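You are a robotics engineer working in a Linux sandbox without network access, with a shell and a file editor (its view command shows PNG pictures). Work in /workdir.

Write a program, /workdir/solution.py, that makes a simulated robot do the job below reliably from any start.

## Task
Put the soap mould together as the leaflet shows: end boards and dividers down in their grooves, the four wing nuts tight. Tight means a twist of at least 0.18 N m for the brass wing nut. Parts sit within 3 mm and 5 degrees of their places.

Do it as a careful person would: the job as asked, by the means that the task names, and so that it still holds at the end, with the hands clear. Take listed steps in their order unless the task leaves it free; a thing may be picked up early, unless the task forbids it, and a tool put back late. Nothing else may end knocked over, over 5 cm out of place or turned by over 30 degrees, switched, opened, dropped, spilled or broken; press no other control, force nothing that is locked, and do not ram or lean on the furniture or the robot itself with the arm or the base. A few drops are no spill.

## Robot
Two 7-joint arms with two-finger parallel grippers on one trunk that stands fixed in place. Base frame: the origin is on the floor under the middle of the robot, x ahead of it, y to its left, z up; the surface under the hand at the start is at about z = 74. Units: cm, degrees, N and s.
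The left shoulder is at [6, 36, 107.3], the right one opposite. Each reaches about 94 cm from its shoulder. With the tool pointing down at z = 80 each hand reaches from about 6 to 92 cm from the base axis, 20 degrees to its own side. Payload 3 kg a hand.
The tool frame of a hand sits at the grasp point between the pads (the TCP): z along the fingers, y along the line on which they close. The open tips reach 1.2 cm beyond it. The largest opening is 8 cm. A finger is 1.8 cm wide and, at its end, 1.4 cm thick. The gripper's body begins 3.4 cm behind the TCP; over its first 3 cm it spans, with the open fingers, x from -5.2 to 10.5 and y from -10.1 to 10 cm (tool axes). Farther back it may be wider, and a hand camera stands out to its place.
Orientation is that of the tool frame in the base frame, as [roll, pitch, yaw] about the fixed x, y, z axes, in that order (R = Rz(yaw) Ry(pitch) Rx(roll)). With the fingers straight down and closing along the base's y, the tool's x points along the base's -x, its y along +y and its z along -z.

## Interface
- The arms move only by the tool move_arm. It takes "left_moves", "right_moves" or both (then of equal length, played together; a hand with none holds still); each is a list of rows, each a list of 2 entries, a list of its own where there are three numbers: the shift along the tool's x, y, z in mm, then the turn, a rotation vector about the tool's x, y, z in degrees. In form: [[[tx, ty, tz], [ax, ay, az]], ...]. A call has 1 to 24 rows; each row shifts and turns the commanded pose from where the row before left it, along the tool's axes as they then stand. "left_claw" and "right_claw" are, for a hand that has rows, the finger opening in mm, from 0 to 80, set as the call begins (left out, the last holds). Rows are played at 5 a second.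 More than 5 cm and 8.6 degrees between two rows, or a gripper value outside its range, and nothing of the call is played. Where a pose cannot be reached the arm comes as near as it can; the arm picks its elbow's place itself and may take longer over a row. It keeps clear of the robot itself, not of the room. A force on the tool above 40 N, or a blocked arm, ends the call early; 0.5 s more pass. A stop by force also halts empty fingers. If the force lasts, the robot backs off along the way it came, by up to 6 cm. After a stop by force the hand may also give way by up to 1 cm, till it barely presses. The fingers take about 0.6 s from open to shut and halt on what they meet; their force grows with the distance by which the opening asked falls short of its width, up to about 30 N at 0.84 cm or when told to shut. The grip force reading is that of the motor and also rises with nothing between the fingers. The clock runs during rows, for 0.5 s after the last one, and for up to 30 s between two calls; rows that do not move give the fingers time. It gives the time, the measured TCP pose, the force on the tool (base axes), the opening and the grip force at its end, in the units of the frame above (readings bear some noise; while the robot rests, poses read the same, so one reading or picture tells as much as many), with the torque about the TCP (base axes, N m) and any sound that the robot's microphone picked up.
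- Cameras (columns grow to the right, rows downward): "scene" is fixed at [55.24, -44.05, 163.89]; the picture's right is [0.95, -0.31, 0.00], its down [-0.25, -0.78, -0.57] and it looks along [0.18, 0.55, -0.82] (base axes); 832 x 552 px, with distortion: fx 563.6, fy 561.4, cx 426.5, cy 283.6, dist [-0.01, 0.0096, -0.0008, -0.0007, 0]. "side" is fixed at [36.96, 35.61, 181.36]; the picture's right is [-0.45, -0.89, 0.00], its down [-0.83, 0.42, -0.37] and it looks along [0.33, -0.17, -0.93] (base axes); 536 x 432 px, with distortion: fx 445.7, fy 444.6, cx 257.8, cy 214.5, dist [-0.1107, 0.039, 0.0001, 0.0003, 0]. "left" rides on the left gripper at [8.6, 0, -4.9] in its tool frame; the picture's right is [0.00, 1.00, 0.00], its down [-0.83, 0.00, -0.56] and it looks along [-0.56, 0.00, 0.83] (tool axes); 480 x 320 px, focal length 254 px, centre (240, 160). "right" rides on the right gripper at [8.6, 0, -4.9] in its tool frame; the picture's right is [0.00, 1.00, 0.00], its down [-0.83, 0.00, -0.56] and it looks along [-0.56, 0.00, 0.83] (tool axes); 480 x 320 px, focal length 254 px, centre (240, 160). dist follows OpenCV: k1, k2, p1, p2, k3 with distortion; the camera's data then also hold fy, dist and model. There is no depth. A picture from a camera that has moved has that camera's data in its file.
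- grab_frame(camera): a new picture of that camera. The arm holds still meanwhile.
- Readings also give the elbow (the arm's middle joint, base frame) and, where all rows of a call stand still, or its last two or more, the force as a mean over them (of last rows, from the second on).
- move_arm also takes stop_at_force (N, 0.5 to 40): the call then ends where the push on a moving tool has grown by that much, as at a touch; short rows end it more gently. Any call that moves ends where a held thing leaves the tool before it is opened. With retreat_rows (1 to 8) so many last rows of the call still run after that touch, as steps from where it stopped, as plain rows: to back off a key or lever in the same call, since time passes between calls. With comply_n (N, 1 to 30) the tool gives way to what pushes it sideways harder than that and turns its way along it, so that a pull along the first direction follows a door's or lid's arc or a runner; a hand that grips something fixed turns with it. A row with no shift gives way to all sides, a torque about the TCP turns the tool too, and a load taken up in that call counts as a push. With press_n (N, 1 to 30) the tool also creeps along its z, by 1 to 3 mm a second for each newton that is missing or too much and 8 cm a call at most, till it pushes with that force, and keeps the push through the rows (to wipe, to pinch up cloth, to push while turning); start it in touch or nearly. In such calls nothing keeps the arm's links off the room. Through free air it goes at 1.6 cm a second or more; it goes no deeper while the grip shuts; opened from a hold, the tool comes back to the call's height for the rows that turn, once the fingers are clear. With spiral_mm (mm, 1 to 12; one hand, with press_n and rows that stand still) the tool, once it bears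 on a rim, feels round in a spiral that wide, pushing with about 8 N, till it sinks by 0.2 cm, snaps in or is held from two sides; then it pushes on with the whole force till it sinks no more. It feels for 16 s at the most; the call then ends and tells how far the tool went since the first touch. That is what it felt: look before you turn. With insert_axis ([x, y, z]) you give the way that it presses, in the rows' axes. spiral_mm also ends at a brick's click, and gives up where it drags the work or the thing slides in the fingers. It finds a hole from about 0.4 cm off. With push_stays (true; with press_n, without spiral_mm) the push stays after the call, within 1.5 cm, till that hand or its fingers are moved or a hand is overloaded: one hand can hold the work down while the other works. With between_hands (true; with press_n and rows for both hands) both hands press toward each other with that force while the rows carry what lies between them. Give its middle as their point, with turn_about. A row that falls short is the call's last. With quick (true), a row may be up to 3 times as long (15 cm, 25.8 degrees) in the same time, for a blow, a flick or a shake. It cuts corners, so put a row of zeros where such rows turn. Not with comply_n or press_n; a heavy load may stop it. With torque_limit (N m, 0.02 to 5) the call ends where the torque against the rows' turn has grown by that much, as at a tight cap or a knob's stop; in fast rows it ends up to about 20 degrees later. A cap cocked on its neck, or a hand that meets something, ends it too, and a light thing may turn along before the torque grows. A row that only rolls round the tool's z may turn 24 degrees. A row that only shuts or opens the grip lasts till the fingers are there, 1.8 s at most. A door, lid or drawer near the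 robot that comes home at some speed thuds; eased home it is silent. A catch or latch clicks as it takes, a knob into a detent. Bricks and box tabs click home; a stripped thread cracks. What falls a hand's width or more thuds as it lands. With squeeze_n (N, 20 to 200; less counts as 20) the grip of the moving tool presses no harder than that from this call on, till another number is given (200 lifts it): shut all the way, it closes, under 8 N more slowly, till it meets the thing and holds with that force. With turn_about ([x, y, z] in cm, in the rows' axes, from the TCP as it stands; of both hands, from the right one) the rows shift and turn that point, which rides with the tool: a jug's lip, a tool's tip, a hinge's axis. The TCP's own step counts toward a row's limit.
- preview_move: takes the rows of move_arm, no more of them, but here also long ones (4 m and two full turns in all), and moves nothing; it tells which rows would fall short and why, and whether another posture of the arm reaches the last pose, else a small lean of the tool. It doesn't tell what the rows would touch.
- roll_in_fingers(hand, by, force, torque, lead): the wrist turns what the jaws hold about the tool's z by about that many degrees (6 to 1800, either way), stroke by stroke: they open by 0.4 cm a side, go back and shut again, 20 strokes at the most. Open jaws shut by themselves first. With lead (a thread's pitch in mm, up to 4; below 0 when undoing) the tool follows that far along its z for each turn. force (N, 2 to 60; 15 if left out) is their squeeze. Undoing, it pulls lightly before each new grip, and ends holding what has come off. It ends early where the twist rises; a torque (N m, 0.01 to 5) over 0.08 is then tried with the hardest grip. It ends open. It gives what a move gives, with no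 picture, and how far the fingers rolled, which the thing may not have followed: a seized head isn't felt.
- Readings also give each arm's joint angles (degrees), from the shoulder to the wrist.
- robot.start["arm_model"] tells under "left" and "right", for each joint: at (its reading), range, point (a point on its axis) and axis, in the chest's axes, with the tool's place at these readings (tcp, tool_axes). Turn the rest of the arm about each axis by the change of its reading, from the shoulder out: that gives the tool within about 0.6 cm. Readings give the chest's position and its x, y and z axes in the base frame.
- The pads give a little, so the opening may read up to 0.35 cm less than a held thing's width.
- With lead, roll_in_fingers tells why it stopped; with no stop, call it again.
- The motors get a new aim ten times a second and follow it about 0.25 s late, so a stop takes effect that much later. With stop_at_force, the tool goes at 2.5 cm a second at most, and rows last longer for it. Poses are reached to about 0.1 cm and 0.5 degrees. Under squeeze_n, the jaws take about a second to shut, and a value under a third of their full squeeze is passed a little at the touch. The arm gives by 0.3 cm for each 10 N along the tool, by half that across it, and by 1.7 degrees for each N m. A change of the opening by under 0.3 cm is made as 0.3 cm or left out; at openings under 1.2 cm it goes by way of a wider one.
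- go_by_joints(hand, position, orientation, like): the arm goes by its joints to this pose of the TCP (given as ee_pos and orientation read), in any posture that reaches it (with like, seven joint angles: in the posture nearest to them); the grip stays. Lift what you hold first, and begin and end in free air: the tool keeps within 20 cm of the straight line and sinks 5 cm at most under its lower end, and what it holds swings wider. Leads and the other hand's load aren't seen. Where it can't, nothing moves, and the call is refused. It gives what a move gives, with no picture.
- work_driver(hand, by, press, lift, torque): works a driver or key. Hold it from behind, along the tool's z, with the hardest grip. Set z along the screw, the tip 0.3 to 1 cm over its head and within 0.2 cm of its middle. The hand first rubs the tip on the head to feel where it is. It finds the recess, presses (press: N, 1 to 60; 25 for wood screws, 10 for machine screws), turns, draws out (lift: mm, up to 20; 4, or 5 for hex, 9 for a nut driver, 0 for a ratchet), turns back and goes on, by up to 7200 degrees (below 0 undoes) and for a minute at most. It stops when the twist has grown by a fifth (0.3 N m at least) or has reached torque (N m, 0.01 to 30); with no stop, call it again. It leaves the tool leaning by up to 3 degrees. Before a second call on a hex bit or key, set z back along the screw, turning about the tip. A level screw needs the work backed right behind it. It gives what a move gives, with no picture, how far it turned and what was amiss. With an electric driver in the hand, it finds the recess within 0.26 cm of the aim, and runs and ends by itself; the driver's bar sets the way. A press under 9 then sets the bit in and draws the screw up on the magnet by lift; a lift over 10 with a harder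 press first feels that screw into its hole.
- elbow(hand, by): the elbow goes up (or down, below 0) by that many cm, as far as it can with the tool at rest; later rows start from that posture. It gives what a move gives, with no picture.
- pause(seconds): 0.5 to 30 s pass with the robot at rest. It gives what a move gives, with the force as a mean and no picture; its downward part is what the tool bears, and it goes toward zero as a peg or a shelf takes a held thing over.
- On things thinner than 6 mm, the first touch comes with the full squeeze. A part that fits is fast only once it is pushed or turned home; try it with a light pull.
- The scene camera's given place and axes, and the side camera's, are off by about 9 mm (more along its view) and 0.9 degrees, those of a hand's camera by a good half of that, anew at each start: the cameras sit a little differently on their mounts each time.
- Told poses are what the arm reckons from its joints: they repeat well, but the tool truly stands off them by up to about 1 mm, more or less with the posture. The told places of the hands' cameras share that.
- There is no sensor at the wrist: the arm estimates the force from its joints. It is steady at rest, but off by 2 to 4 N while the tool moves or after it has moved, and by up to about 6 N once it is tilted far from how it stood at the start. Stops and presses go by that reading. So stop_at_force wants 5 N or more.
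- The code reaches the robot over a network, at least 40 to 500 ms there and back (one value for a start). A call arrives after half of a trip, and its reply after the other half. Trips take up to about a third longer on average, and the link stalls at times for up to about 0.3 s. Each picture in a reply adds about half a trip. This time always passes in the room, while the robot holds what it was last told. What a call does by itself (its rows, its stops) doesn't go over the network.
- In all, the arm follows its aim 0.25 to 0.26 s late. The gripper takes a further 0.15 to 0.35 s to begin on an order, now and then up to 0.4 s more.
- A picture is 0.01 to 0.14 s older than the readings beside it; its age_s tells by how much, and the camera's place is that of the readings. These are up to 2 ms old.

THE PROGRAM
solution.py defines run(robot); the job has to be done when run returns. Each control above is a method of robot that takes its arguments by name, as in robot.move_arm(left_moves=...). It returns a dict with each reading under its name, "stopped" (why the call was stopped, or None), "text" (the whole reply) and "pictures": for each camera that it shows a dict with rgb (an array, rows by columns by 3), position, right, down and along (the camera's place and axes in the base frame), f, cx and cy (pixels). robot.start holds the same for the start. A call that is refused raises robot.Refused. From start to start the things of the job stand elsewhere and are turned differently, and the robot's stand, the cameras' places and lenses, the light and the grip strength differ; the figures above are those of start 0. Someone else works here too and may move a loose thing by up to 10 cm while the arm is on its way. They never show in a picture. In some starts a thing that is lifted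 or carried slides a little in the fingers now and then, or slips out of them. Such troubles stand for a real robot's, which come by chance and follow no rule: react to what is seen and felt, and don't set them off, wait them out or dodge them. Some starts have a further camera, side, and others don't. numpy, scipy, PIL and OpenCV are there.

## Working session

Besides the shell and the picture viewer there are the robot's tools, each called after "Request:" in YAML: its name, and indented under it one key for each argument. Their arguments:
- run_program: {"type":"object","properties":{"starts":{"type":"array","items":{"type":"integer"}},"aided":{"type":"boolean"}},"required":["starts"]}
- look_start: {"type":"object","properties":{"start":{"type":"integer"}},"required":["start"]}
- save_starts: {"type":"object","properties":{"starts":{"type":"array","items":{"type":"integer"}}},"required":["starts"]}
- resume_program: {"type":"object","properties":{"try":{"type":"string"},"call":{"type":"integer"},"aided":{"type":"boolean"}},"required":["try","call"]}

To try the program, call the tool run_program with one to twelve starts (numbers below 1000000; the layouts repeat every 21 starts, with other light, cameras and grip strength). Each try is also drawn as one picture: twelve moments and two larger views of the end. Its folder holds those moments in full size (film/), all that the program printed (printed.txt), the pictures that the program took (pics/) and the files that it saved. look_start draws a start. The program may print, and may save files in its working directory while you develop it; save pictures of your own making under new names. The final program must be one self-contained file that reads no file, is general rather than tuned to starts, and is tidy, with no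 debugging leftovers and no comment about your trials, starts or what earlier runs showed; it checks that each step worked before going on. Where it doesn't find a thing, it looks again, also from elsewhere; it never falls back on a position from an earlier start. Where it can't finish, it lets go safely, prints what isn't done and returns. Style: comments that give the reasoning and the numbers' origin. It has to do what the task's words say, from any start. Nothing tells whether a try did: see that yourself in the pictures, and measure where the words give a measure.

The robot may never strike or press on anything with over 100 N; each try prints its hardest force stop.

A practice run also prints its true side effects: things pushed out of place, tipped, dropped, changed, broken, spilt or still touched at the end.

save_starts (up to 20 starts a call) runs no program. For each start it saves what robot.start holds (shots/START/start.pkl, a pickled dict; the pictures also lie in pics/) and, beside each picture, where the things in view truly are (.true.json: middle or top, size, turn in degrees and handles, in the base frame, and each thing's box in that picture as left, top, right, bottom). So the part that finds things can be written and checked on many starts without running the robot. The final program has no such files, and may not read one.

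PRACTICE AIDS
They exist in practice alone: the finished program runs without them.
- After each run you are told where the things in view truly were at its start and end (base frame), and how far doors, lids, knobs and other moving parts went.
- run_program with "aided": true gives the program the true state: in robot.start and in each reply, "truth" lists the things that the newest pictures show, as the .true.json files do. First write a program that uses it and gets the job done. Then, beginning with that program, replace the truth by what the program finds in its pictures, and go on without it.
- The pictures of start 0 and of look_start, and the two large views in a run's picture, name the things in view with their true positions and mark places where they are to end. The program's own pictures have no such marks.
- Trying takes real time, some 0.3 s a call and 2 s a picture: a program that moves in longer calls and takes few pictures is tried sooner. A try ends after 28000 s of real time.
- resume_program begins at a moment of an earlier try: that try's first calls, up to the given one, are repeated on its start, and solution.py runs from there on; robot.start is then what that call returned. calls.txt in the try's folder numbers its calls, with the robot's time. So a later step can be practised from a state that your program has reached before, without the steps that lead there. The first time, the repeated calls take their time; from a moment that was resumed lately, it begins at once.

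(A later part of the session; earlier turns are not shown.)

```bash
cd /workdir && ls -la . src dev runs && cat src/*.py dev/s1.py
```

```text
.:
total 52
drwxr-xr-x  8 agent agent  4096 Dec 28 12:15 .
drwxr-xr-x 22 root  root   4096 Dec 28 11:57 ..
drwxr-xr-x  2 agent agent  4096 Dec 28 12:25 dev
drwxr-xr-x  2 agent agent  4096 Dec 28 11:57 pics
drwxr-xr-x 10 agent agent  4096 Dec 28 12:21 runs
drwxr-xr-x 23 agent agent  4096 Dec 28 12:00 shots
-rw-r--r--  1 agent agent 12447 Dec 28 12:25 solution.py
drwxr-xr-x  2 agent agent  4096 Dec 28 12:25 src
drwxr-xr-x  3 agent agent  4096 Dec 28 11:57 start0

dev:
total 68
drwxr-xr-x 2 agent agent 4096 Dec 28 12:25 .
drwxr-xr-x 8 agent agent 4096 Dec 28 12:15 ..
-rw-r--r-- 1 agent agent 2711 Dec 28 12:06 cal0.py
-rw-r--r-- 1 agent agent 2160 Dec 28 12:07 cal1.py
-rw-r--r-- 1 agent agent  325 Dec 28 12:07 cal_start0.pkl
-rw-r--r-- 1 agent agent  861 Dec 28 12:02 e1.py
-rw-r--r-- 1 agent agent 2814 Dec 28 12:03 e2.py
-rw-r--r-- 1 agent agent 1083 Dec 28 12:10 e3.py
-rw-r--r-- 1 agent agent 1116 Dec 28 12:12 e4.py
-rw-r--r-- 1 agent agent 1861 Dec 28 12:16 e5.py
-rw-r--r-- 1 agent agent  670 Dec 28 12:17 e6.py
-rw-r--r-- 1 agent agent 1118 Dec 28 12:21 e7.py
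-rw-r--r-- 1 agent agent 1869 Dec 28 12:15 kin0.py
-rw-r--r-- 1 agent agent 1546 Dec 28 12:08 meas.py
-rw-r--r-- 1 agent agent 3382 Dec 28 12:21 mini.py
-rw-r--r-- 1 agent agent 1031 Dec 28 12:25 s1.py
-rw-r--r-- 1 agent agent  845 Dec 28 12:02 sheet.py

runs:
total 40
drwxr-xr-x 10 agent agent 4096 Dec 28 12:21 .
drwxr-xr-x  8 agent agent 4096 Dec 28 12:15 ..
drwxr-xr-x  4 agent agent 4096 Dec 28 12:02 003_start0
drwxr-xr-x  4 agent agent 4096 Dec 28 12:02 004_start0
drwxr-xr-x  4 agent agent 4096 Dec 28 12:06 005_start0
drwxr-xr-x  4 agent agent 4096 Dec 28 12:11 006_start0
drwxr-xr-x  4 agent agent 4096 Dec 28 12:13 007_start0
drwxr-xr-x  4 agent agent 4096 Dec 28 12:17 008_start0
drwxr-xr-x  4 agent agent 4096 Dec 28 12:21 009_start0
drwxr-xr-x  4 agent agent 4096 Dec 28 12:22 010_start0

src:
total 28
drwxr-xr-x 2 agent agent 4096 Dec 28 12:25 .
drwxr-xr-x 8 agent agent 4096 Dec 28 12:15 ..
-rw-r--r-- 1 agent agent 6293 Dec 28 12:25 a_core.py
-rw-r--r-- 1 agent agent 4535 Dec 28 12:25 b_arm.py
-rw-r--r-- 1 agent agent  588 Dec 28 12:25 c_view.py
"""Puts the soap mould together: sides, end boards, dividers, wing nuts.

Lengths are in cm and angles in degrees, in the robot's base frame.
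"""
import itertools

import cv2
import numpy as np
from scipy import ndimage, sparse
from scipy.optimize import least_squares
from scipy.sparse.csgraph import dijkstra
from scipy.spatial.transform import Rotation

# ---------------------------------------------------------------- the parts
# Sizes as measured in rectified close-ups. The mould's own x runs along it.
TABLE = 74.0
BASE_SIZE = (30.0, 13.2, 1.6)
STUD_X, STUD_Y, STUD_RADIUS, STUD_HEIGHT = 12.8, 4.7, 0.4, 7.7
SIDE_SIZE = (28.8, 2.4, 5.2)
HOLE_RADIUS = 0.45
GROOVE_X = (-10.3, -6.0, -2.0, 2.0, 6.0, 10.3)
GROOVE_WIDTH = (1.12, 0.52, 0.52, 0.52, 0.52, 1.12)
GROOVE_DEPTH = 0.5
BLOCK_SIZE = (24.0, 9.0, 2.4)
SLOT_X = (-10.0, -6.0, -2.0, 2.0, 6.0, 10.0)
SLOT_FLOOR = 0.8
END_SIZE = (1.0, 7.8, 5.2)
DIVIDER_SIZE = (0.4, 7.8, 5.2)
TAB_WIDTH, TAB_HEIGHT = 3.6, 1.8
FLOOR = TABLE + BASE_SIZE[2]
RIM = FLOOR + SIDE_SIZE[2]
STUD_TOP = TABLE + STUD_HEIGHT
# The nut's frame: origin in its bearing face, x along the wings, z up the thread.
WING_TIP = np.array([0.0, 0.0, 1.45])
NUT_SPAN = 3.8
NUT_LYING_TILT = 114.0
PITCH = 0.125

UP = np.array([0.0, 0.0, 1.0])
STILL = [[0.0, 0.0, 0.0], [0.0, 0.0, 0.0]]


class Failed(Exception):
    """A step did not work; the message says which."""


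# ---------------------------------------------------------------- geometry
def unit(v):
    return v / np.maximum(np.linalg.norm(v, axis=-1, keepdims=True), 1e-12)


def wrap(angle, period=360.0):
    return (angle + period / 2) % period - period / 2


def turn(vector):
    return Rotation.from_rotvec(vector, degrees=True).as_matrix()


def turn_vector(R):
    return Rotation.from_matrix(R).as_rotvec(degrees=True)


def heading(v):
    return np.degrees(np.arctan2(v[..., 1], v[..., 0]))


def down(yaw, tilt=0.0):
    """Fingers down. At yaw 0 the camera is on the robot's side and looks ahead;
    a tilt above 0 swings the fingers toward the camera and so raises it."""
    return turn([0, 0, yaw]) @ np.diag([-1.0, 1.0, -1.0]) @ turn([0, tilt, 0])


class Pose:
    def __init__(self, p=(0.0, 0.0, 0.0), R=np.eye(3)):
        self.p, self.R = np.array(p, float), np.array(R, float)

    @staticmethod
    def flat(x, y, z, yaw):
        return Pose([x, y, z], turn([0, 0, yaw]))

    def __matmul__(self, other):
        return Pose(self.p + self.R @ other.p, self.R @ other.R)

    def __call__(self, points):
        return np.asarray(points, float) @ self.R.T + self.p

    def inverse(self):
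        return Pose(-self.R.T @ self.p, self.R.T)

    def shifted(self, by):
        return Pose(self.p + by, self.R)

    def raised(self, by):
        return self.shifted(by * UP)

    def at_height(self, z):
        return self.raised(z - self.p[2])

    @property
    def yaw(self):
        return heading(self.R[:, 0])

    @property
    def lean(self):
        return np.degrees(np.arccos(np.clip(self.R[2, 2], -1, 1)))

    def gap(self, other):
        """Distance and angle to another pose."""
        return np.linalg.norm(self.p - other.p), np.linalg.norm(turn_vector(self.R.T @ other.R))


# The hand camera's nominal place in the tool frame; its columns are right, down, along.
MOUNT = Pose([8.6, 0.0, -4.9], [[0, -0.82688, -0.56238], [1, 0, 0], [0, -0.56238, 0.82688]])


# ---------------------------------------------------------------- kinematics
class Kinematics:
    """The arm as robot.start describes it, to judge poses before going there."""

    # Upper arm and forearm add up to 71.9 cm; near that the arm steers poorly.
    WRIST_REACH = 70.6

    def __init__(self, model, chest):
        self.at = np.array(model['at'])
        self.low, self.high = np.array(model['range']).T
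        self.points = chest(model['point'])
        self.axes = unit(np.array(model['axis']) @ chest.R.T)
        self.tool = chest @ Pose(model['tcp'], np.array(model['tool_axes']).T)
        self.shoulder = self.points[0]
        # Which way joints 1, 3 and 7 turn the hand about the vertical; the arms are mirror images.
        self.spin = np.sign(self.axes[:, 2]) * [1, 0, 1, 0, 0, 0, 1]

    def forward(self, q):
        R, t = np.tile(np.eye(3), (len(q), 1, 1)), np.zeros((len(q), 3))
        points, axes = [], []
        for point, axis, angle in zip(self.points, self.axes, (q - self.at).T):
            points.append(R @ point + t)
            axes.append(R @ axis)
            R = R @ turn(angle[:, None] * axis)
            t = points[-1] - R @ point
        return R @ self.tool.p + t, R @ self.tool.R, np.stack(points, 1), np.stack(axes, 1)

    def solve(self, poses):
        """Elbow-up joint angles for each pose, and whether they lie well within the ranges."""
        p, R = np.array([x.p for x in poses]), np.array([x.R for x in poses])
        azimuth = heading(p - self.shoulder)
        q = np.tile([0.0, 35.0, 0.0, 100.0, 0.0, 45.0, 0.0], (len(p), 1))
        q[:, 0] = self.spin[0] * azimuth
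        q[:, 6] = self.spin[6] * (heading(R[:, :, 1]) - 90 - azimuth)
        # A level hand needs the wrist flipped, to the side on which the fingers point.
        level = R[:, 2, 2] > -0.5
        side = np.sign(wrap(heading(R[:, :, 2]) - azimuth))
        q[level, 4:] = np.c_[-120 * side * self.spin[6], 70 + 0 * side, 0 * side][level]
        for _ in range(25):
            tcp, axes_now, points, axes = self.forward(q)
            error = np.c_[p - tcp, 30 * np.radians(turn_vector(R @ axes_now.transpose(0, 2, 1)))]
            size = np.linalg.norm(error, axis=1)
            J = np.concatenate([np.cross(axes, tcp[:, None] - points), 30 * axes], 2)
            J[:, 2] = 0
            step = error * np.minimum(1, 15 / np.maximum(size, 1e-9))[:, None]
            dq = J @ np.linalg.solve(J.transpose(0, 2, 1) @ J + 2 * np.eye(6), step[..., None])
            q = q + np.degrees(dq[..., 0])
        middle = (self.low[6] + self.high[6]) / 2
        q[:, 6] = wrap(q[:, 6] - middle) + middle
        stretch = np.linalg.norm(points[:, 4] - self.shoulder, axis=1)
        inside = ((q > self.low + 6) & (q < self.high - 6)).all(1)
        return q, (size < 0.1) & inside & (stretch < self.WRIST_REACH)

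    def reaches(self, poses):
        return self.solve(poses)[1]


# ---------------------------------------------------------------- one arm
class Arm:
    """Moves one hand. Rows are relative, so the commanded pose is kept here as `aim`."""

    def __init__(self, robot, name):
        self.robot, self.name = robot, name
        start = robot.start
        chest = Pose(start['chest position'], np.array(start['chest axes']).T)
        self.kinematics = Kinematics(start['arm_model'][name], chest)
        self.camera = Camera()
        self.sign = 1 if name == 'left' else -1
        self.bias = np.zeros(3)
        self.read(start)
        self.look()
        self.aim = self.pose

    def read(self, reply):
        name = self.name
        R = Rotation.from_euler('xyz', reply[name + '_orientation'], degrees=True).as_matrix()
        self.told = np.array(reply[name + '_ee_pos'])
        self.pose = Pose(self.told + self.bias, R)
        self.joints = np.array(reply[name + '_joint angles'])
        self.opening = reply[name + '_opening']
        self.force = np.array(reply[name + '_contact_force'])
        self.torque = np.array(reply[name + '_wrist_torque'])
        self.stopped = reply['stopped']

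    def look(self):
        """A picture. Its camera data give the tool's pose more finely than the readings do."""
        picture = self.robot.grab_frame(camera=self.name)['pictures'][self.name]
        view = View(picture, self.camera, self.opening)
        self.pose = view.tool
        self.bias += 0.3 * (view.tool.p - self.told - self.bias)
        return view

    def play(self, poses, claw=None, **options):
        """One row for each pose. Returns False if the robot ended the rows early."""
        if claw is not None:
            options[self.name + '_claw'] = 10.0 * claw
        for first in range(0, len(poses), 24):
            rows = []
            for pose in poses[first:first + 24]:
                step = self.aim.inverse() @ pose
                rows.append([np.round(10 * step.p, 4).tolist(), np.round(turn_vector(step.R), 4).tolist()])
                self.aim = pose
            self.read(self.robot.move_arm(**{self.name + '_moves': rows}, **options))
            if self.stopped:
                self.aim = self.pose
                return False
        return True

    def line(self, start, goal, step=4.5, swing=8.0, twist=None):
        """Poses along a straight line; `twist` is the whole turn about the vertical."""
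        if twist is None:
            twist = wrap(heading(goal.R[:, 1]) - heading(start.R[:, 1]))
        rest = turn_vector(start.R.T @ turn([0, 0, -twist]) @ goal.R)
        angle = np.linalg.norm(twist * UP + start.R @ rest) + 0.2 * min(abs(twist), np.linalg.norm(rest))
        count = max(1, int(np.ceil(max(np.linalg.norm(goal.p - start.p) / step, angle / swing))))
        return [Pose(start.p + t * (goal.p - start.p), turn([0, 0, t * twist]) @ start.R @ turn(t * rest))
                for t in np.arange(1, count + 1) / count]

    def twist_to(self, goal):
        """The turn about the vertical that gets there without passing the wrist's end stop."""
        q = self.kinematics.solve([goal])[0][0]
        by_joints = self.kinematics.spin @ (q - self.joints)
        twist = heading(goal.R[:, 1]) - heading(self.aim.R[:, 1])
        return by_joints + wrap(twist - by_joints)

    def move(self, goal, step=4.5, swing=8.0, claw=None, settle=0, **options):
        poses = self.line(self.aim, goal, step, swing) + [goal] * settle
        return self.play(poses, claw, **options)

    def travel(self, goal, height=90.0, step=4.5, claw=None, settle=0):
        """Up to a clear height, across, and straight down."""
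        start = self.aim.at_height(max(self.aim.p[2], height))
        end = goal.at_height(max(goal.p[2], height))
        poses = self.line(self.aim, start, step) if start.p[2] > self.aim.p[2] + 0.01 else []
        poses += self.line(start, end, step, twist=self.twist_to(goal))
        if end.p[2] > goal.p[2] + 0.01:
            poses += [end] + self.line(end, goal, min(step, 3.0))
        arrived = self.play(poses + [goal] * settle, claw)
        if not arrived or self.pose.gap(goal)[0] > 1.0:
            self.aim = self.pose
            raise Failed(f'the {self.name} arm did not get to {np.round(goal.p, 1)}: {self.stopped}')

    def grip(self, opening, rows=4):
        self.play([self.aim] * rows, claw=opening)
        return self.opening

    def park(self):
        """Out of the other arm's way, beside the robot."""
        self.travel(Pose([46.0, 42.0 * self.sign, 103.0], down(0)))


# ---------------------------------------------------------------- pictures
class Camera:
    def __init__(self):
        self.offset = Pose()


class View:
    def __init__(self, picture, camera, opening):
        self.rgb, self.camera, self.opening = picture['rgb'], camera, opening
        u, _, vt = np.linalg.svd(np.array([picture['right'], picture['down'], picture['along']]).T)
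        self.told = Pose(picture['position'], u @ vt)
        self.tool = self.told @ MOUNT.inverse()
        self.f = picture['f']
        self.centre = np.array([picture['cx'], picture['cy']]) - 0.5
import pickle,time
SURVEY={'left':[(60,14,108,0,8),(64,36,110,0,8),(60,58,108,0,8),(70,50,104,-90,15),(68,34,102,-160,20),(66,26,92,-160,10),(66,26,92,-45,0),(68,24,92,70,0),(68,24,103,70,10)],
        'right':[(62,-38,108,0,8),(62,-14,108,0,8),(68,-30,104,90,15),(68,-14,102,170,20),(66,-10,92,170,10),(66,-10,92,60,0),(68,-14,92,-55,0),(68,-16,103,-55,10)]}
def run(robot):
    L,R=Arm(robot,'left'),Arm(robot,'right')
    out={'left':[],'right':[]}
    R.park()
    for a in (L,R):
        for x,y,z,yaw,t in SURVEY[a.name]:
            g=Pose([x,y,z],down(yaw,t))
            q,ok=a.kinematics.solve([g])
            a.travel(g,settle=1)
            r=robot.grab_frame(camera=a.name)
            out[a.name].append((r['pictures'][a.name],a.opening))
            if not ok[0]: print(a.name,x,y,z,ok,np.round(q[0]),a.joints)
        a.park()
    out['scene']=robot.grab_frame(camera='scene')['pictures']['scene']
    out['start']={k:v for k,v in robot.start.items() if k!='pictures'}
    pickle.dump(out,open('survey.pkl','wb'))
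```

```bash
cd /workdir && cat /tmp/list.py; python3 /tmp/list.py | head -150; cat dev/cal1.py; cat dev/sheet.py
```

```text
import json,glob,pickle,sys
for s in range(21):
    d=pickle.load(open(f'shots/{s}/start.pkl','rb'))
    th={}
    for f in glob.glob(f'shots/{s}/pics/*.true.json'):
        for t in json.load(open(f))['things']:
            th[(t['name'],tuple(t['centre']))]=t
    print('==',s,list(d['pictures']),d['left_ee_pos'],d['right_ee_pos'],d['chest position'])
    seen=set()
    for k,t in sorted(th.items()):
        if t['name'] in('mould divider','end board'):
            if t['name'] in seen: continue
            seen.add(t['name'])
            n=sum(1 for kk in th if kk[0]==t['name'])
            print('  ',n,t['name'],t['size'],t['foot_top_z']); continue
        print('  ',t['name'][:14],t['centre'],t['size'],t['yaw'],t['tilt'])
== 0 ['scene', 'right', 'left', 'side'] [46.38, 30.94, 105.5] [55.54, -13.63, 103.86] [-0.01, 0.01, 107.29]
   brass wing nut [67.0, 55.1, 74.6] [3.8, 1.6, 2.1] 113.0 114
   brass wing nut [76.8, 34.1, 74.6] [3.8, 1.6, 2.1] -100.0 114
   brass wing nut [83.1, 39.7, 74.6] [3.8, 1.6, 2.1] -178.0 114
   brass wing nut [91.5, 13.3, 74.6] [3.8, 1.6, 2.1] 28.0 114
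   2 end board [1.0, 7.8, 5.2] [74.8, 80.0]
   mould base [69.6, 13.1, 77.8] [30.0, 13.2, 7.7] -40.0 0
   4 mould divider [0.4, 7.8, 7.0] [74.8, 81.8]
   mould side [71.6, 65.2, 76.6] [28.8, 2.4, 5.2] -174.0 0
   mould side [75.0, 48.7, 76.6] [28.8, 2.4, 5.2] 3.0 0
   slotted block [72.7, -18.5, 75.2] [24.0, 9.0, 2.4] -63.0 0
== 1 ['scene', 'right', 'left', 'side'] [57.61, 14.84, 102.41] [55.96, -30.07, 107.97] [0.01, 0.01, 107.29]
   brass wing nut [71.7, 48.2, 74.6] [3.8, 1.6, 2.1] -135.0 114
   brass wing nut [76.8, 33.9, 74.6] [3.8, 1.6, 2.1] 170.0 114
   brass wing nut [77.1, 5.7, 74.6] [3.8, 1.6, 2.1] -179.0 114
   brass wing nut [78.8, -4.2, 74.6] [3.8, 1.6, 2.1] -51.0 114
   2 end board [1.0, 7.8, 5.2] [74.8, 80.0]
   mould base [62.2, 2.6, 77.8] [30.0, 13.2, 7.7] 96.0 0
   4 mould divider [0.4, 7.8, 7.0] [74.8, 81.8]
   mould side [73.0, 27.6, 76.6] [28.8, 2.4, 5.2] -4.0 0
   mould side [80.7, 41.4, 76.6] [28.8, 2.4, 5.2] -3.0 0
   slotted block [82.4, -30.0, 75.2] [24.0, 9.0, 2.4] -105.0 0
== 2 ['scene', 'right', 'left', 'side'] [55.98, 34.24, 105.25] [40.69, -59.61, 101.32] [-0.0, -0.0, 107.3]
   brass wing nut [70.9, 64.9, 74.6] [3.8, 1.6, 2.1] 38.0 114
   brass wing nut [73.2, 33.1, 74.6] [3.8, 1.6, 2.1] 50.0 114
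   brass wing nut [77.6, 1.4, 74.6] [3.8, 1.6, 2.1] -114.0 114
   brass wing nut [79.4, 30.0, 74.6] [3.8, 1.6, 2.1] -164.0 114
   2 end board [1.0, 7.8, 5.2] [74.8, 80.0]
   mould base [68.7, 16.4, 77.8] [30.0, 13.2, 7.7] 9.0 0
   4 mould divider [0.4, 7.8, 7.0] [74.8, 81.8]
   mould side [70.5, 42.9, 76.6] [28.8, 2.4, 5.2] 174.0 0
   mould side [79.3, 53.6, 76.6] [28.8, 2.4, 5.2] -1.0 0
== 3 ['scene', 'right', 'left', 'side'] [52.02, 11.81, 107.83] [51.57, -21.69, 103.47] [-0.01, -0.0, 107.29]
   brass wing nut [68.9, 10.3, 74.6] [3.8, 1.6, 2.1] -98.0 114
   brass wing nut [78.4, 11.8, 74.6] [3.8, 1.6, 2.1] -46.0 114
   brass wing nut [89.3, 14.8, 74.6] [3.8, 1.6, 2.1] 136.0 114
   brass wing nut [91.8, 27.0, 74.6] [3.8, 1.6, 2.1] 160.0 114
   2 end board [1.0, 7.8, 5.2] [74.8, 80.0]
   mould base [77.4, -6.5, 77.8] [30.0, 13.2, 7.7] 27.0 0
   4 mould divider [0.4, 7.8, 7.0] [74.8, 81.8]
   mould side [72.4, 26.5, 76.6] [28.8, 2.4, 5.2] 3.0 0
   mould side [74.1, 34.0, 76.6] [28.8, 2.4, 5.2] -8.0 0
   slotted block [74.3, -33.9, 75.2] [24.0, 9.0, 2.4] -121.0 0
== 4 ['scene', 'right', 'left', 'side'] [60.39, 31.41, 103.01] [51.01, -20.91, 108.88] [-0.0, 0.0, 107.29]
   brass wing nut [64.0, 28.2, 74.6] [3.8, 1.6, 2.1] -29.0 114
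   brass wing nut [68.5, 55.2, 74.6] [3.8, 1.6, 2.1] -14.0 114
   brass wing nut [75.2, 22.8, 74.6] [3.8, 1.6, 2.1] 120.0 114
   brass wing nut [86.0, 31.4, 74.6] [3.8, 1.6, 2.1] 131.0 114
   2 end board [1.0, 7.8, 5.2] [74.8, 80.0]
   mould base [75.2, 5.7, 77.8] [30.0, 13.2, 7.7] 15.0 0
   4 mould divider [0.4, 7.8, 7.0] [74.8, 81.8]
   mould side [70.1, 41.2, 76.6] [28.8, 2.4, 5.2] 2.0 0
   mould side [72.4, 46.7, 76.6] [28.8, 2.4, 5.2] -2.0 0
   slotted block [74.7, -19.5, 75.2] [24.0, 9.0, 2.4] -115.0 0
== 5 ['scene', 'right', 'left', 'side'] [52.07, 21.04, 100.43] [61.26, -24.59, 101.45] [0.0, -0.01, 107.31]
   brass wing nut [60.6, 21.9, 74.6] [3.8, 1.6, 2.1] 161.0 114
   brass wing nut [68.0, 24.5, 74.6] [3.8, 1.6, 2.1] -2.0 114
   brass wing nut [75.4, 22.8, 74.6] [3.8, 1.6, 2.1] 70.0 114
   brass wing nut [88.2, 18.3, 74.6] [3.8, 1.6, 2.1] 90.0 114
   2 end board [1.0, 7.8, 5.2] [74.8, 80.0]
   mould base [78.8, 3.8, 77.8] [30.0, 13.2, 7.7] 17.0 0
   4 mould divider [0.4, 7.8, 7.0] [74.8, 81.8]
   mould side [74.9, 45.0, 76.6] [28.8, 2.4, 5.2] -161.0 0
   mould side [88.8, 34.5, 76.6] [28.8, 2.4, 5.2] -173.0 0
   slotted block [73.4, -34.0, 75.2] [24.0, 9.0, 2.4] -122.0 0
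== 6 ['scene', 'right', 'left', 'side'] [61.66, 32.37, 107.27] [53.03, -16.04, 108.01] [0.0, 0.02, 107.31]
   brass wing nut [68.6, 46.3, 74.6] [3.8, 1.6, 2.1] -47.0 114
   brass wing nut [72.9, 26.1, 74.6] [3.8, 1.6, 2.1] 92.0 114
   brass wing nut [77.5, -4.7, 74.6] [3.8, 1.6, 2.1] 23.0 114
   brass wing nut [82.0, 62.1, 74.6] [3.8, 1.6, 2.1] 65.0 114
   2 end board [1.0, 7.8, 5.2] [74.8, 80.0]
   mould base [85.4, 9.0, 77.8] [30.0, 13.2, 7.7] -4.0 0
   4 mould divider [0.4, 7.8, 7.0] [74.8, 81.8]
   mould side [73.5, 52.5, 76.6] [28.8, 2.4, 5.2] 180.0 0
   mould side [82.1, 37.8, 76.6] [28.8, 2.4, 5.2] -169.0 0
   slotted block [79.0, -21.8, 75.2] [24.0, 9.0, 2.4] -67.0 0
== 7 ['scene', 'right', 'left', 'side'] [54.4, 22.66, 99.79] [58.21, -18.22, 100.32] [0.01, 0.02, 107.32]
   brass wing nut [71.4, 25.5, 74.6] [3.8, 1.6, 2.1] 0.0 114
   brass wing nut [76.8, 28.5, 74.6] [3.8, 1.6, 2.1] -141.0 114
   brass wing nut [87.2, 26.7, 74.6] [3.8, 1.6, 2.1] -94.0 114
   brass wing nut [90.4, 14.4, 74.6] [3.8, 1.6, 2.1] -149.0 114
   2 end board [1.0, 7.8, 5.2] [74.8, 80.0]
   mould base [73.0, 7.9, 77.8] [30.0, 13.2, 7.7] 92.0 0
   4 mould divider [0.4, 7.8, 7.0] [74.8, 81.8]
   mould side [77.6, 55.5, 76.6] [28.8, 2.4, 5.2] 149.0 0
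   mould side [78.0, 37.0, 76.6] [28.8, 2.4, 5.2] 8.0 0
   slotted block [66.6, -26.6, 75.2] [24.0, 9.0, 2.4] -89.0 0
== 8 ['scene', 'right', 'left', 'side'] [51.78, 26.67, 100.58] [51.51, -17.71, 107.92] [0.0, -0.01, 107.3]
   brass wing nut [62.1, 16.7, 74.6] [3.8, 1.6, 2.1] -58.0 114
   brass wing nut [66.0, 23.4, 74.6] [3.8, 1.6, 2.1] -3.0 114
   brass wing nut [77.3, 34.9, 74.6] [3.8, 1.6, 2.1] 149.0 114
   brass wing nut [77.3, 51.3, 74.6] [3.8, 1.6, 2.1] 8.0 114
   2 end board [1.0, 7.8, 5.2] [74.8, 80.0]
   mould base [89.0, 12.7, 77.8] [30.0, 13.2, 7.7] 94.0 0
   4 mould divider [0.4, 7.8, 7.0] [74.8, 81.8]
   mould side [72.5, 57.9, 76.6] [28.8, 2.4, 5.2] 8.0 0
   mould side [76.3, 43.8, 76.6] [28.8, 2.4, 5.2] 11.0 0
== 9 ['scene', 'right', 'left', 'side'] [49.07, 22.57, 105.28] [48.6, -16.9, 107.32] [-0.01, -0.01, 107.3]
   brass wing nut [61.2, 21.5, 74.6] [3.8, 1.6, 2.1] -76.0 114
   brass wing nut [67.8, -4.8, 74.6] [3.8, 1.6, 2.1] 46.0 114
   brass wing nut [71.4, 49.3, 74.6] [3.8, 1.6, 2.1] -167.0 114
   brass wing nut [84.0, 22.6, 74.6] [3.8, 1.6, 2.1] 100.0 114
   2 end board [1.0, 7.8, 5.2] [74.8, 80.0]
   mould base [81.7, 8.3, 77.8] [30.0, 13.2, 7.7] -176.0 0
   4 mould divider [0.4, 7.8, 7.0] [74.8, 81.8]
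   mould side [71.4, 43.8, 76.6] [28.8, 2.4, 5.2] 2.0 0
   mould side [81.0, 36.8, 76.6] [28.8, 2.4, 5.2] -2.0 0
== 10 ['scene', 'right', 'left', 'side'] [56.28, 30.87, 102.85] [62.0, -13.87, 105.83] [0.02, -0.01, 107.29]
   brass wing nut [61.3, 26.1, 74.6] [3.8, 1.6, 2.1] 23.0 114
   brass wing nut [76.2, 40.1, 74.6] [3.8, 1.6, 2.1] 110.0 114
   brass wing nut [83.6, 32.9, 74.6] [3.8, 1.6, 2.1] -4.0 114
   brass wing nut [90.9, 25.0, 74.6] [3.8, 1.6, 2.1] 40.0 114
   2 end board [1.0, 7.8, 5.2] [74.8, 80.0]
   mould base [76.8, 13.6, 77.8] [30.0, 13.2, 7.7] -92.0 0
   4 mould divider [0.4, 7.8, 7.0] [74.8, 81.8]
   mould side [65.1, 66.3, 76.6] [28.8, 2.4, 5.2] -111.0 0
   mould side [71.9, 48.0, 76.6] [28.8, 2.4, 5.2] -1.0 0
   slotted block [79.4, -18.8, 75.2] [24.0, 9.0, 2.4] -93.0 0
== 11 ['scene', 'right', 'left', 'side'] [63.24, 22.78, 107.57] [58.9, -27.53, 103.1] [-0.01, 0.01, 107.3]
   brass wing nut [58.8, 5.3, 74.6] [3.8, 1.6, 2.1] -176.0 114
   brass wing nut [75.5, 22.0, 74.6] [3.8, 1.6, 2.1] -40.0 114
   brass wing nut [87.4, -5.0, 74.6] [3.8, 1.6, 2.1] -9.0 114
   brass wing nut [89.0, 22.6, 74.6] [3.8, 1.6, 2.1] 174.0 114
   2 end board [1.0, 7.8, 5.2] [74.8, 80.0]
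   mould base [75.0, 1.0, 77.8] [30.0, 13.2, 7.7] -90.0 0
   4 mould divider [0.4, 7.8, 7.0] [74.8, 81.8]
   mould side [72.4, 44.6, 76.6] [28.8, 2.4, 5.2] 179.0 0
   mould side [75.6, 30.9, 76.6] [28.8, 2.4, 5.2] 3.0 0
   slotted block [82.1, -29.2, 75.2] [24.0, 9.0, 2.4] -81.0 0
== 12 ['scene', 'right', 'left', 'side'] [57.72, 27.63, 104.28] [56.95, -16.45, 105.41] [-0.0, -0.01, 107.31]
   brass wing nut [71.9, 18.2, 74.6] [3.8, 1.6, 2.1] -64.0 114
   brass wing nut [77.2, 18.7, 74.6] [3.8, 1.6, 2.1] -78.0 114
   brass wing nut [82.9, 20.5, 74.6] [3.8, 1.6, 2.1] 139.0 114
   brass wing nut [83.3, 29.1, 74.6] [3.8, 1.6, 2.1] -79.0 114
   2 end board [1.0, 7.8, 5.2] [74.8, 80.0]
   mould base [77.4, 4.0, 77.8] [30.0, 13.2, 7.7] -166.0 0
   4 mould divider [0.4, 7.8, 7.0] [74.8, 81.8]
   mould side [69.4, 52.3, 76.6] [28.8, 2.4, 5.2] 41.0 0
   mould side [74.6, 37.7, 76.6] [28.8, 2.4, 5.2] -5.0 0
   slotted block [66.9, -21.4, 75.2] [24.0, 9.0, 2.4] -86.0 0
== 13 ['scene', 'right', 'left', 'side'] [64.9, 21.85, 105.36] [34.64, -66.69, 103.75] [0.01, 0.0, 107.31]
   brass wing nut [64.2, 20.9, 74.6] [3.8, 1.6, 2.1] 153.0 114
   brass wing nut [69.6, 10.0, 74.6] [3.8, 1.6, 2.1] 134.0 114
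   brass wing nut [79.4, 28.8, 74.6] [3.8, 1.6, 2.1] 155.0 114
   brass wing nut [89.4, 7.3, 74.6] [3.8, 1.6, 2.1] -116.0 114
   2 end board [1.0, 7.8, 5.2] [74.8, 80.0]
   mould base [73.0, -4.9, 77.8] [30.0, 13.2, 7.7] 174.0 0
   4 mould divider [0.4, 7.8, 7.0] [74.8, 81.8]
   mould side [70.0, 43.5, 76.6] [28.8, 2.4, 5.2] 180.0 0
   mould side [74.0, 34.5, 76.6] [28.8, 2.4, 5.2] 0.0 0
import sys; sys.path.insert(0,'dev')
from cal0 import *
a=np.radians(34.22); M=np.array([[0,1,0],[-np.cos(a),0,-np.sin(a)],[-np.sin(a),0,np.cos(a)]]).T
def matches(pics):
    F=[feats(p) for p in pics]; T=[told(p) for p in pics]
    I,J,A,B=[],[],[],[]
    for i,j in itertools.combinations(range(len(pics)),2):
        if np.linalg.norm(T[i][0]-T[j][0])<3: continue
        ms=cv2.BFMatcher().knnMatch(F[i][1],F[j][1],k=2)
        for a,b in ms:
            if a.distance<0.7*b.distance: I.append(i);J.append(j);A.append(F[i][0][a.queryIdx]);B.append(F[j][0][a.trainIdx])
    return np.array(I),np.array(J),np.array(A),np.array(B),np.array([t[0] for t in T]),np.array([t[1] for t in T])
def calib2(pics,c0=(239.5,159.5),freez=False,freef=False):
    I,J,A0,B0,P,C=matches(pics)
    def res(x):
        f=254.1+(x[7] if freef else 0)
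        A=rays(A0,c0,f);B=rays(B0,c0,f)
        Pp=P+C@x[:3]; Cc=C@Rot.from_rotvec(x[3:6]).as_matrix()
        z=74+(x[6] if freez else 0)
        a=np.einsum('nij,nj->ni',Cc[I],A);b=np.einsum('nij,nj->ni',Cc[J],B)
        sa=(z-Pp[I,2])/np.minimum(a[:,2],-.1);sb=(z-Pp[J,2])/np.minimum(b[:,2],-.1)
        d=(Pp[I]+sa[:,None]*a-Pp[J]-sb[:,None]*b)[:,:2]
        return (d/((sa+sb)/2)[:,None]*254)
    x=np.zeros(8)
    for sc in (8,3,1,0.5):
        w=1/np.sqrt(1+(res(x)**2).sum(1)/sc**2)
        for k in range(3):
            x=least_squares(lambda x:np.r_[(res(x)*w[:,None]).ravel(),x[6:]*1e-3],x).x
            w=1/(1+(res(x)**2).sum(1)/sc**2)
    e=np.linalg.norm(res(x),axis=1);ok=e<1.5
    print(len(e),ok.sum(),'rms',np.sqrt((e[ok]**2).mean()).round(3),'t(tool)',M@x[:3],'rot',np.degrees(x[3:6]),x[6:])
    return x
if __name__=='__main__':
  out={}
  for h in('left','right'):
    sel=lambda *t:[s['pic'] for s in S if s['h']==h and s['tag'] in t]
    calib2(sel('cal'))
    calib2(sel('cal')[:5]);calib2(sel('cal')[5:])
    if h=='left':
        calib2(sel('cal','tilt')); calib2(sel('cal','tilt'),(240,160)); calib2(sel('cal','tilt'),freez=True,freef=True); out[h]=calib2(sel('cal','tilt','nut','side','stud','base'))
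    else: out[h]=calib2(sel('cal','board'))
  pickle.dump(out,open('dev/cal_start0.pkl','wb'))
import sys,glob,os
from PIL import Image,ImageDraw
def sheet(files,cols,scale,out,crop=None):
    ims=[]
    for f in files:
        im=Image.open(f).convert('RGB')
        if crop: im=im.crop(crop)
        im=im.resize((int(im.width*scale),int(im.height*scale)),Image.BICUBIC if scale>=1 else Image.LANCZOS)
        ImageDraw.Draw(im).text((3,3),os.path.basename(f),fill=(255,255,0)); ims.append(im)
    w=max(i.width for i in ims);h=max(i.height for i in ims)
    rows=(len(ims)+cols-1)//cols
    S=Image.new('RGB',(cols*w,rows*h))
    for i,im in enumerate(ims): S.paste(im,((i%cols)*w,(i//cols)*h))
    S.save(out)
if __name__=='__main__':
    # sheet.py out cols scale crop|- files...
    crop=None if sys.argv[4]=='-' else tuple(map(int,sys.argv[4].split(',')))
    sheet(sys.argv[5:],int(sys.argv[2]),float(sys.argv[3]),sys.argv[1],crop)
```

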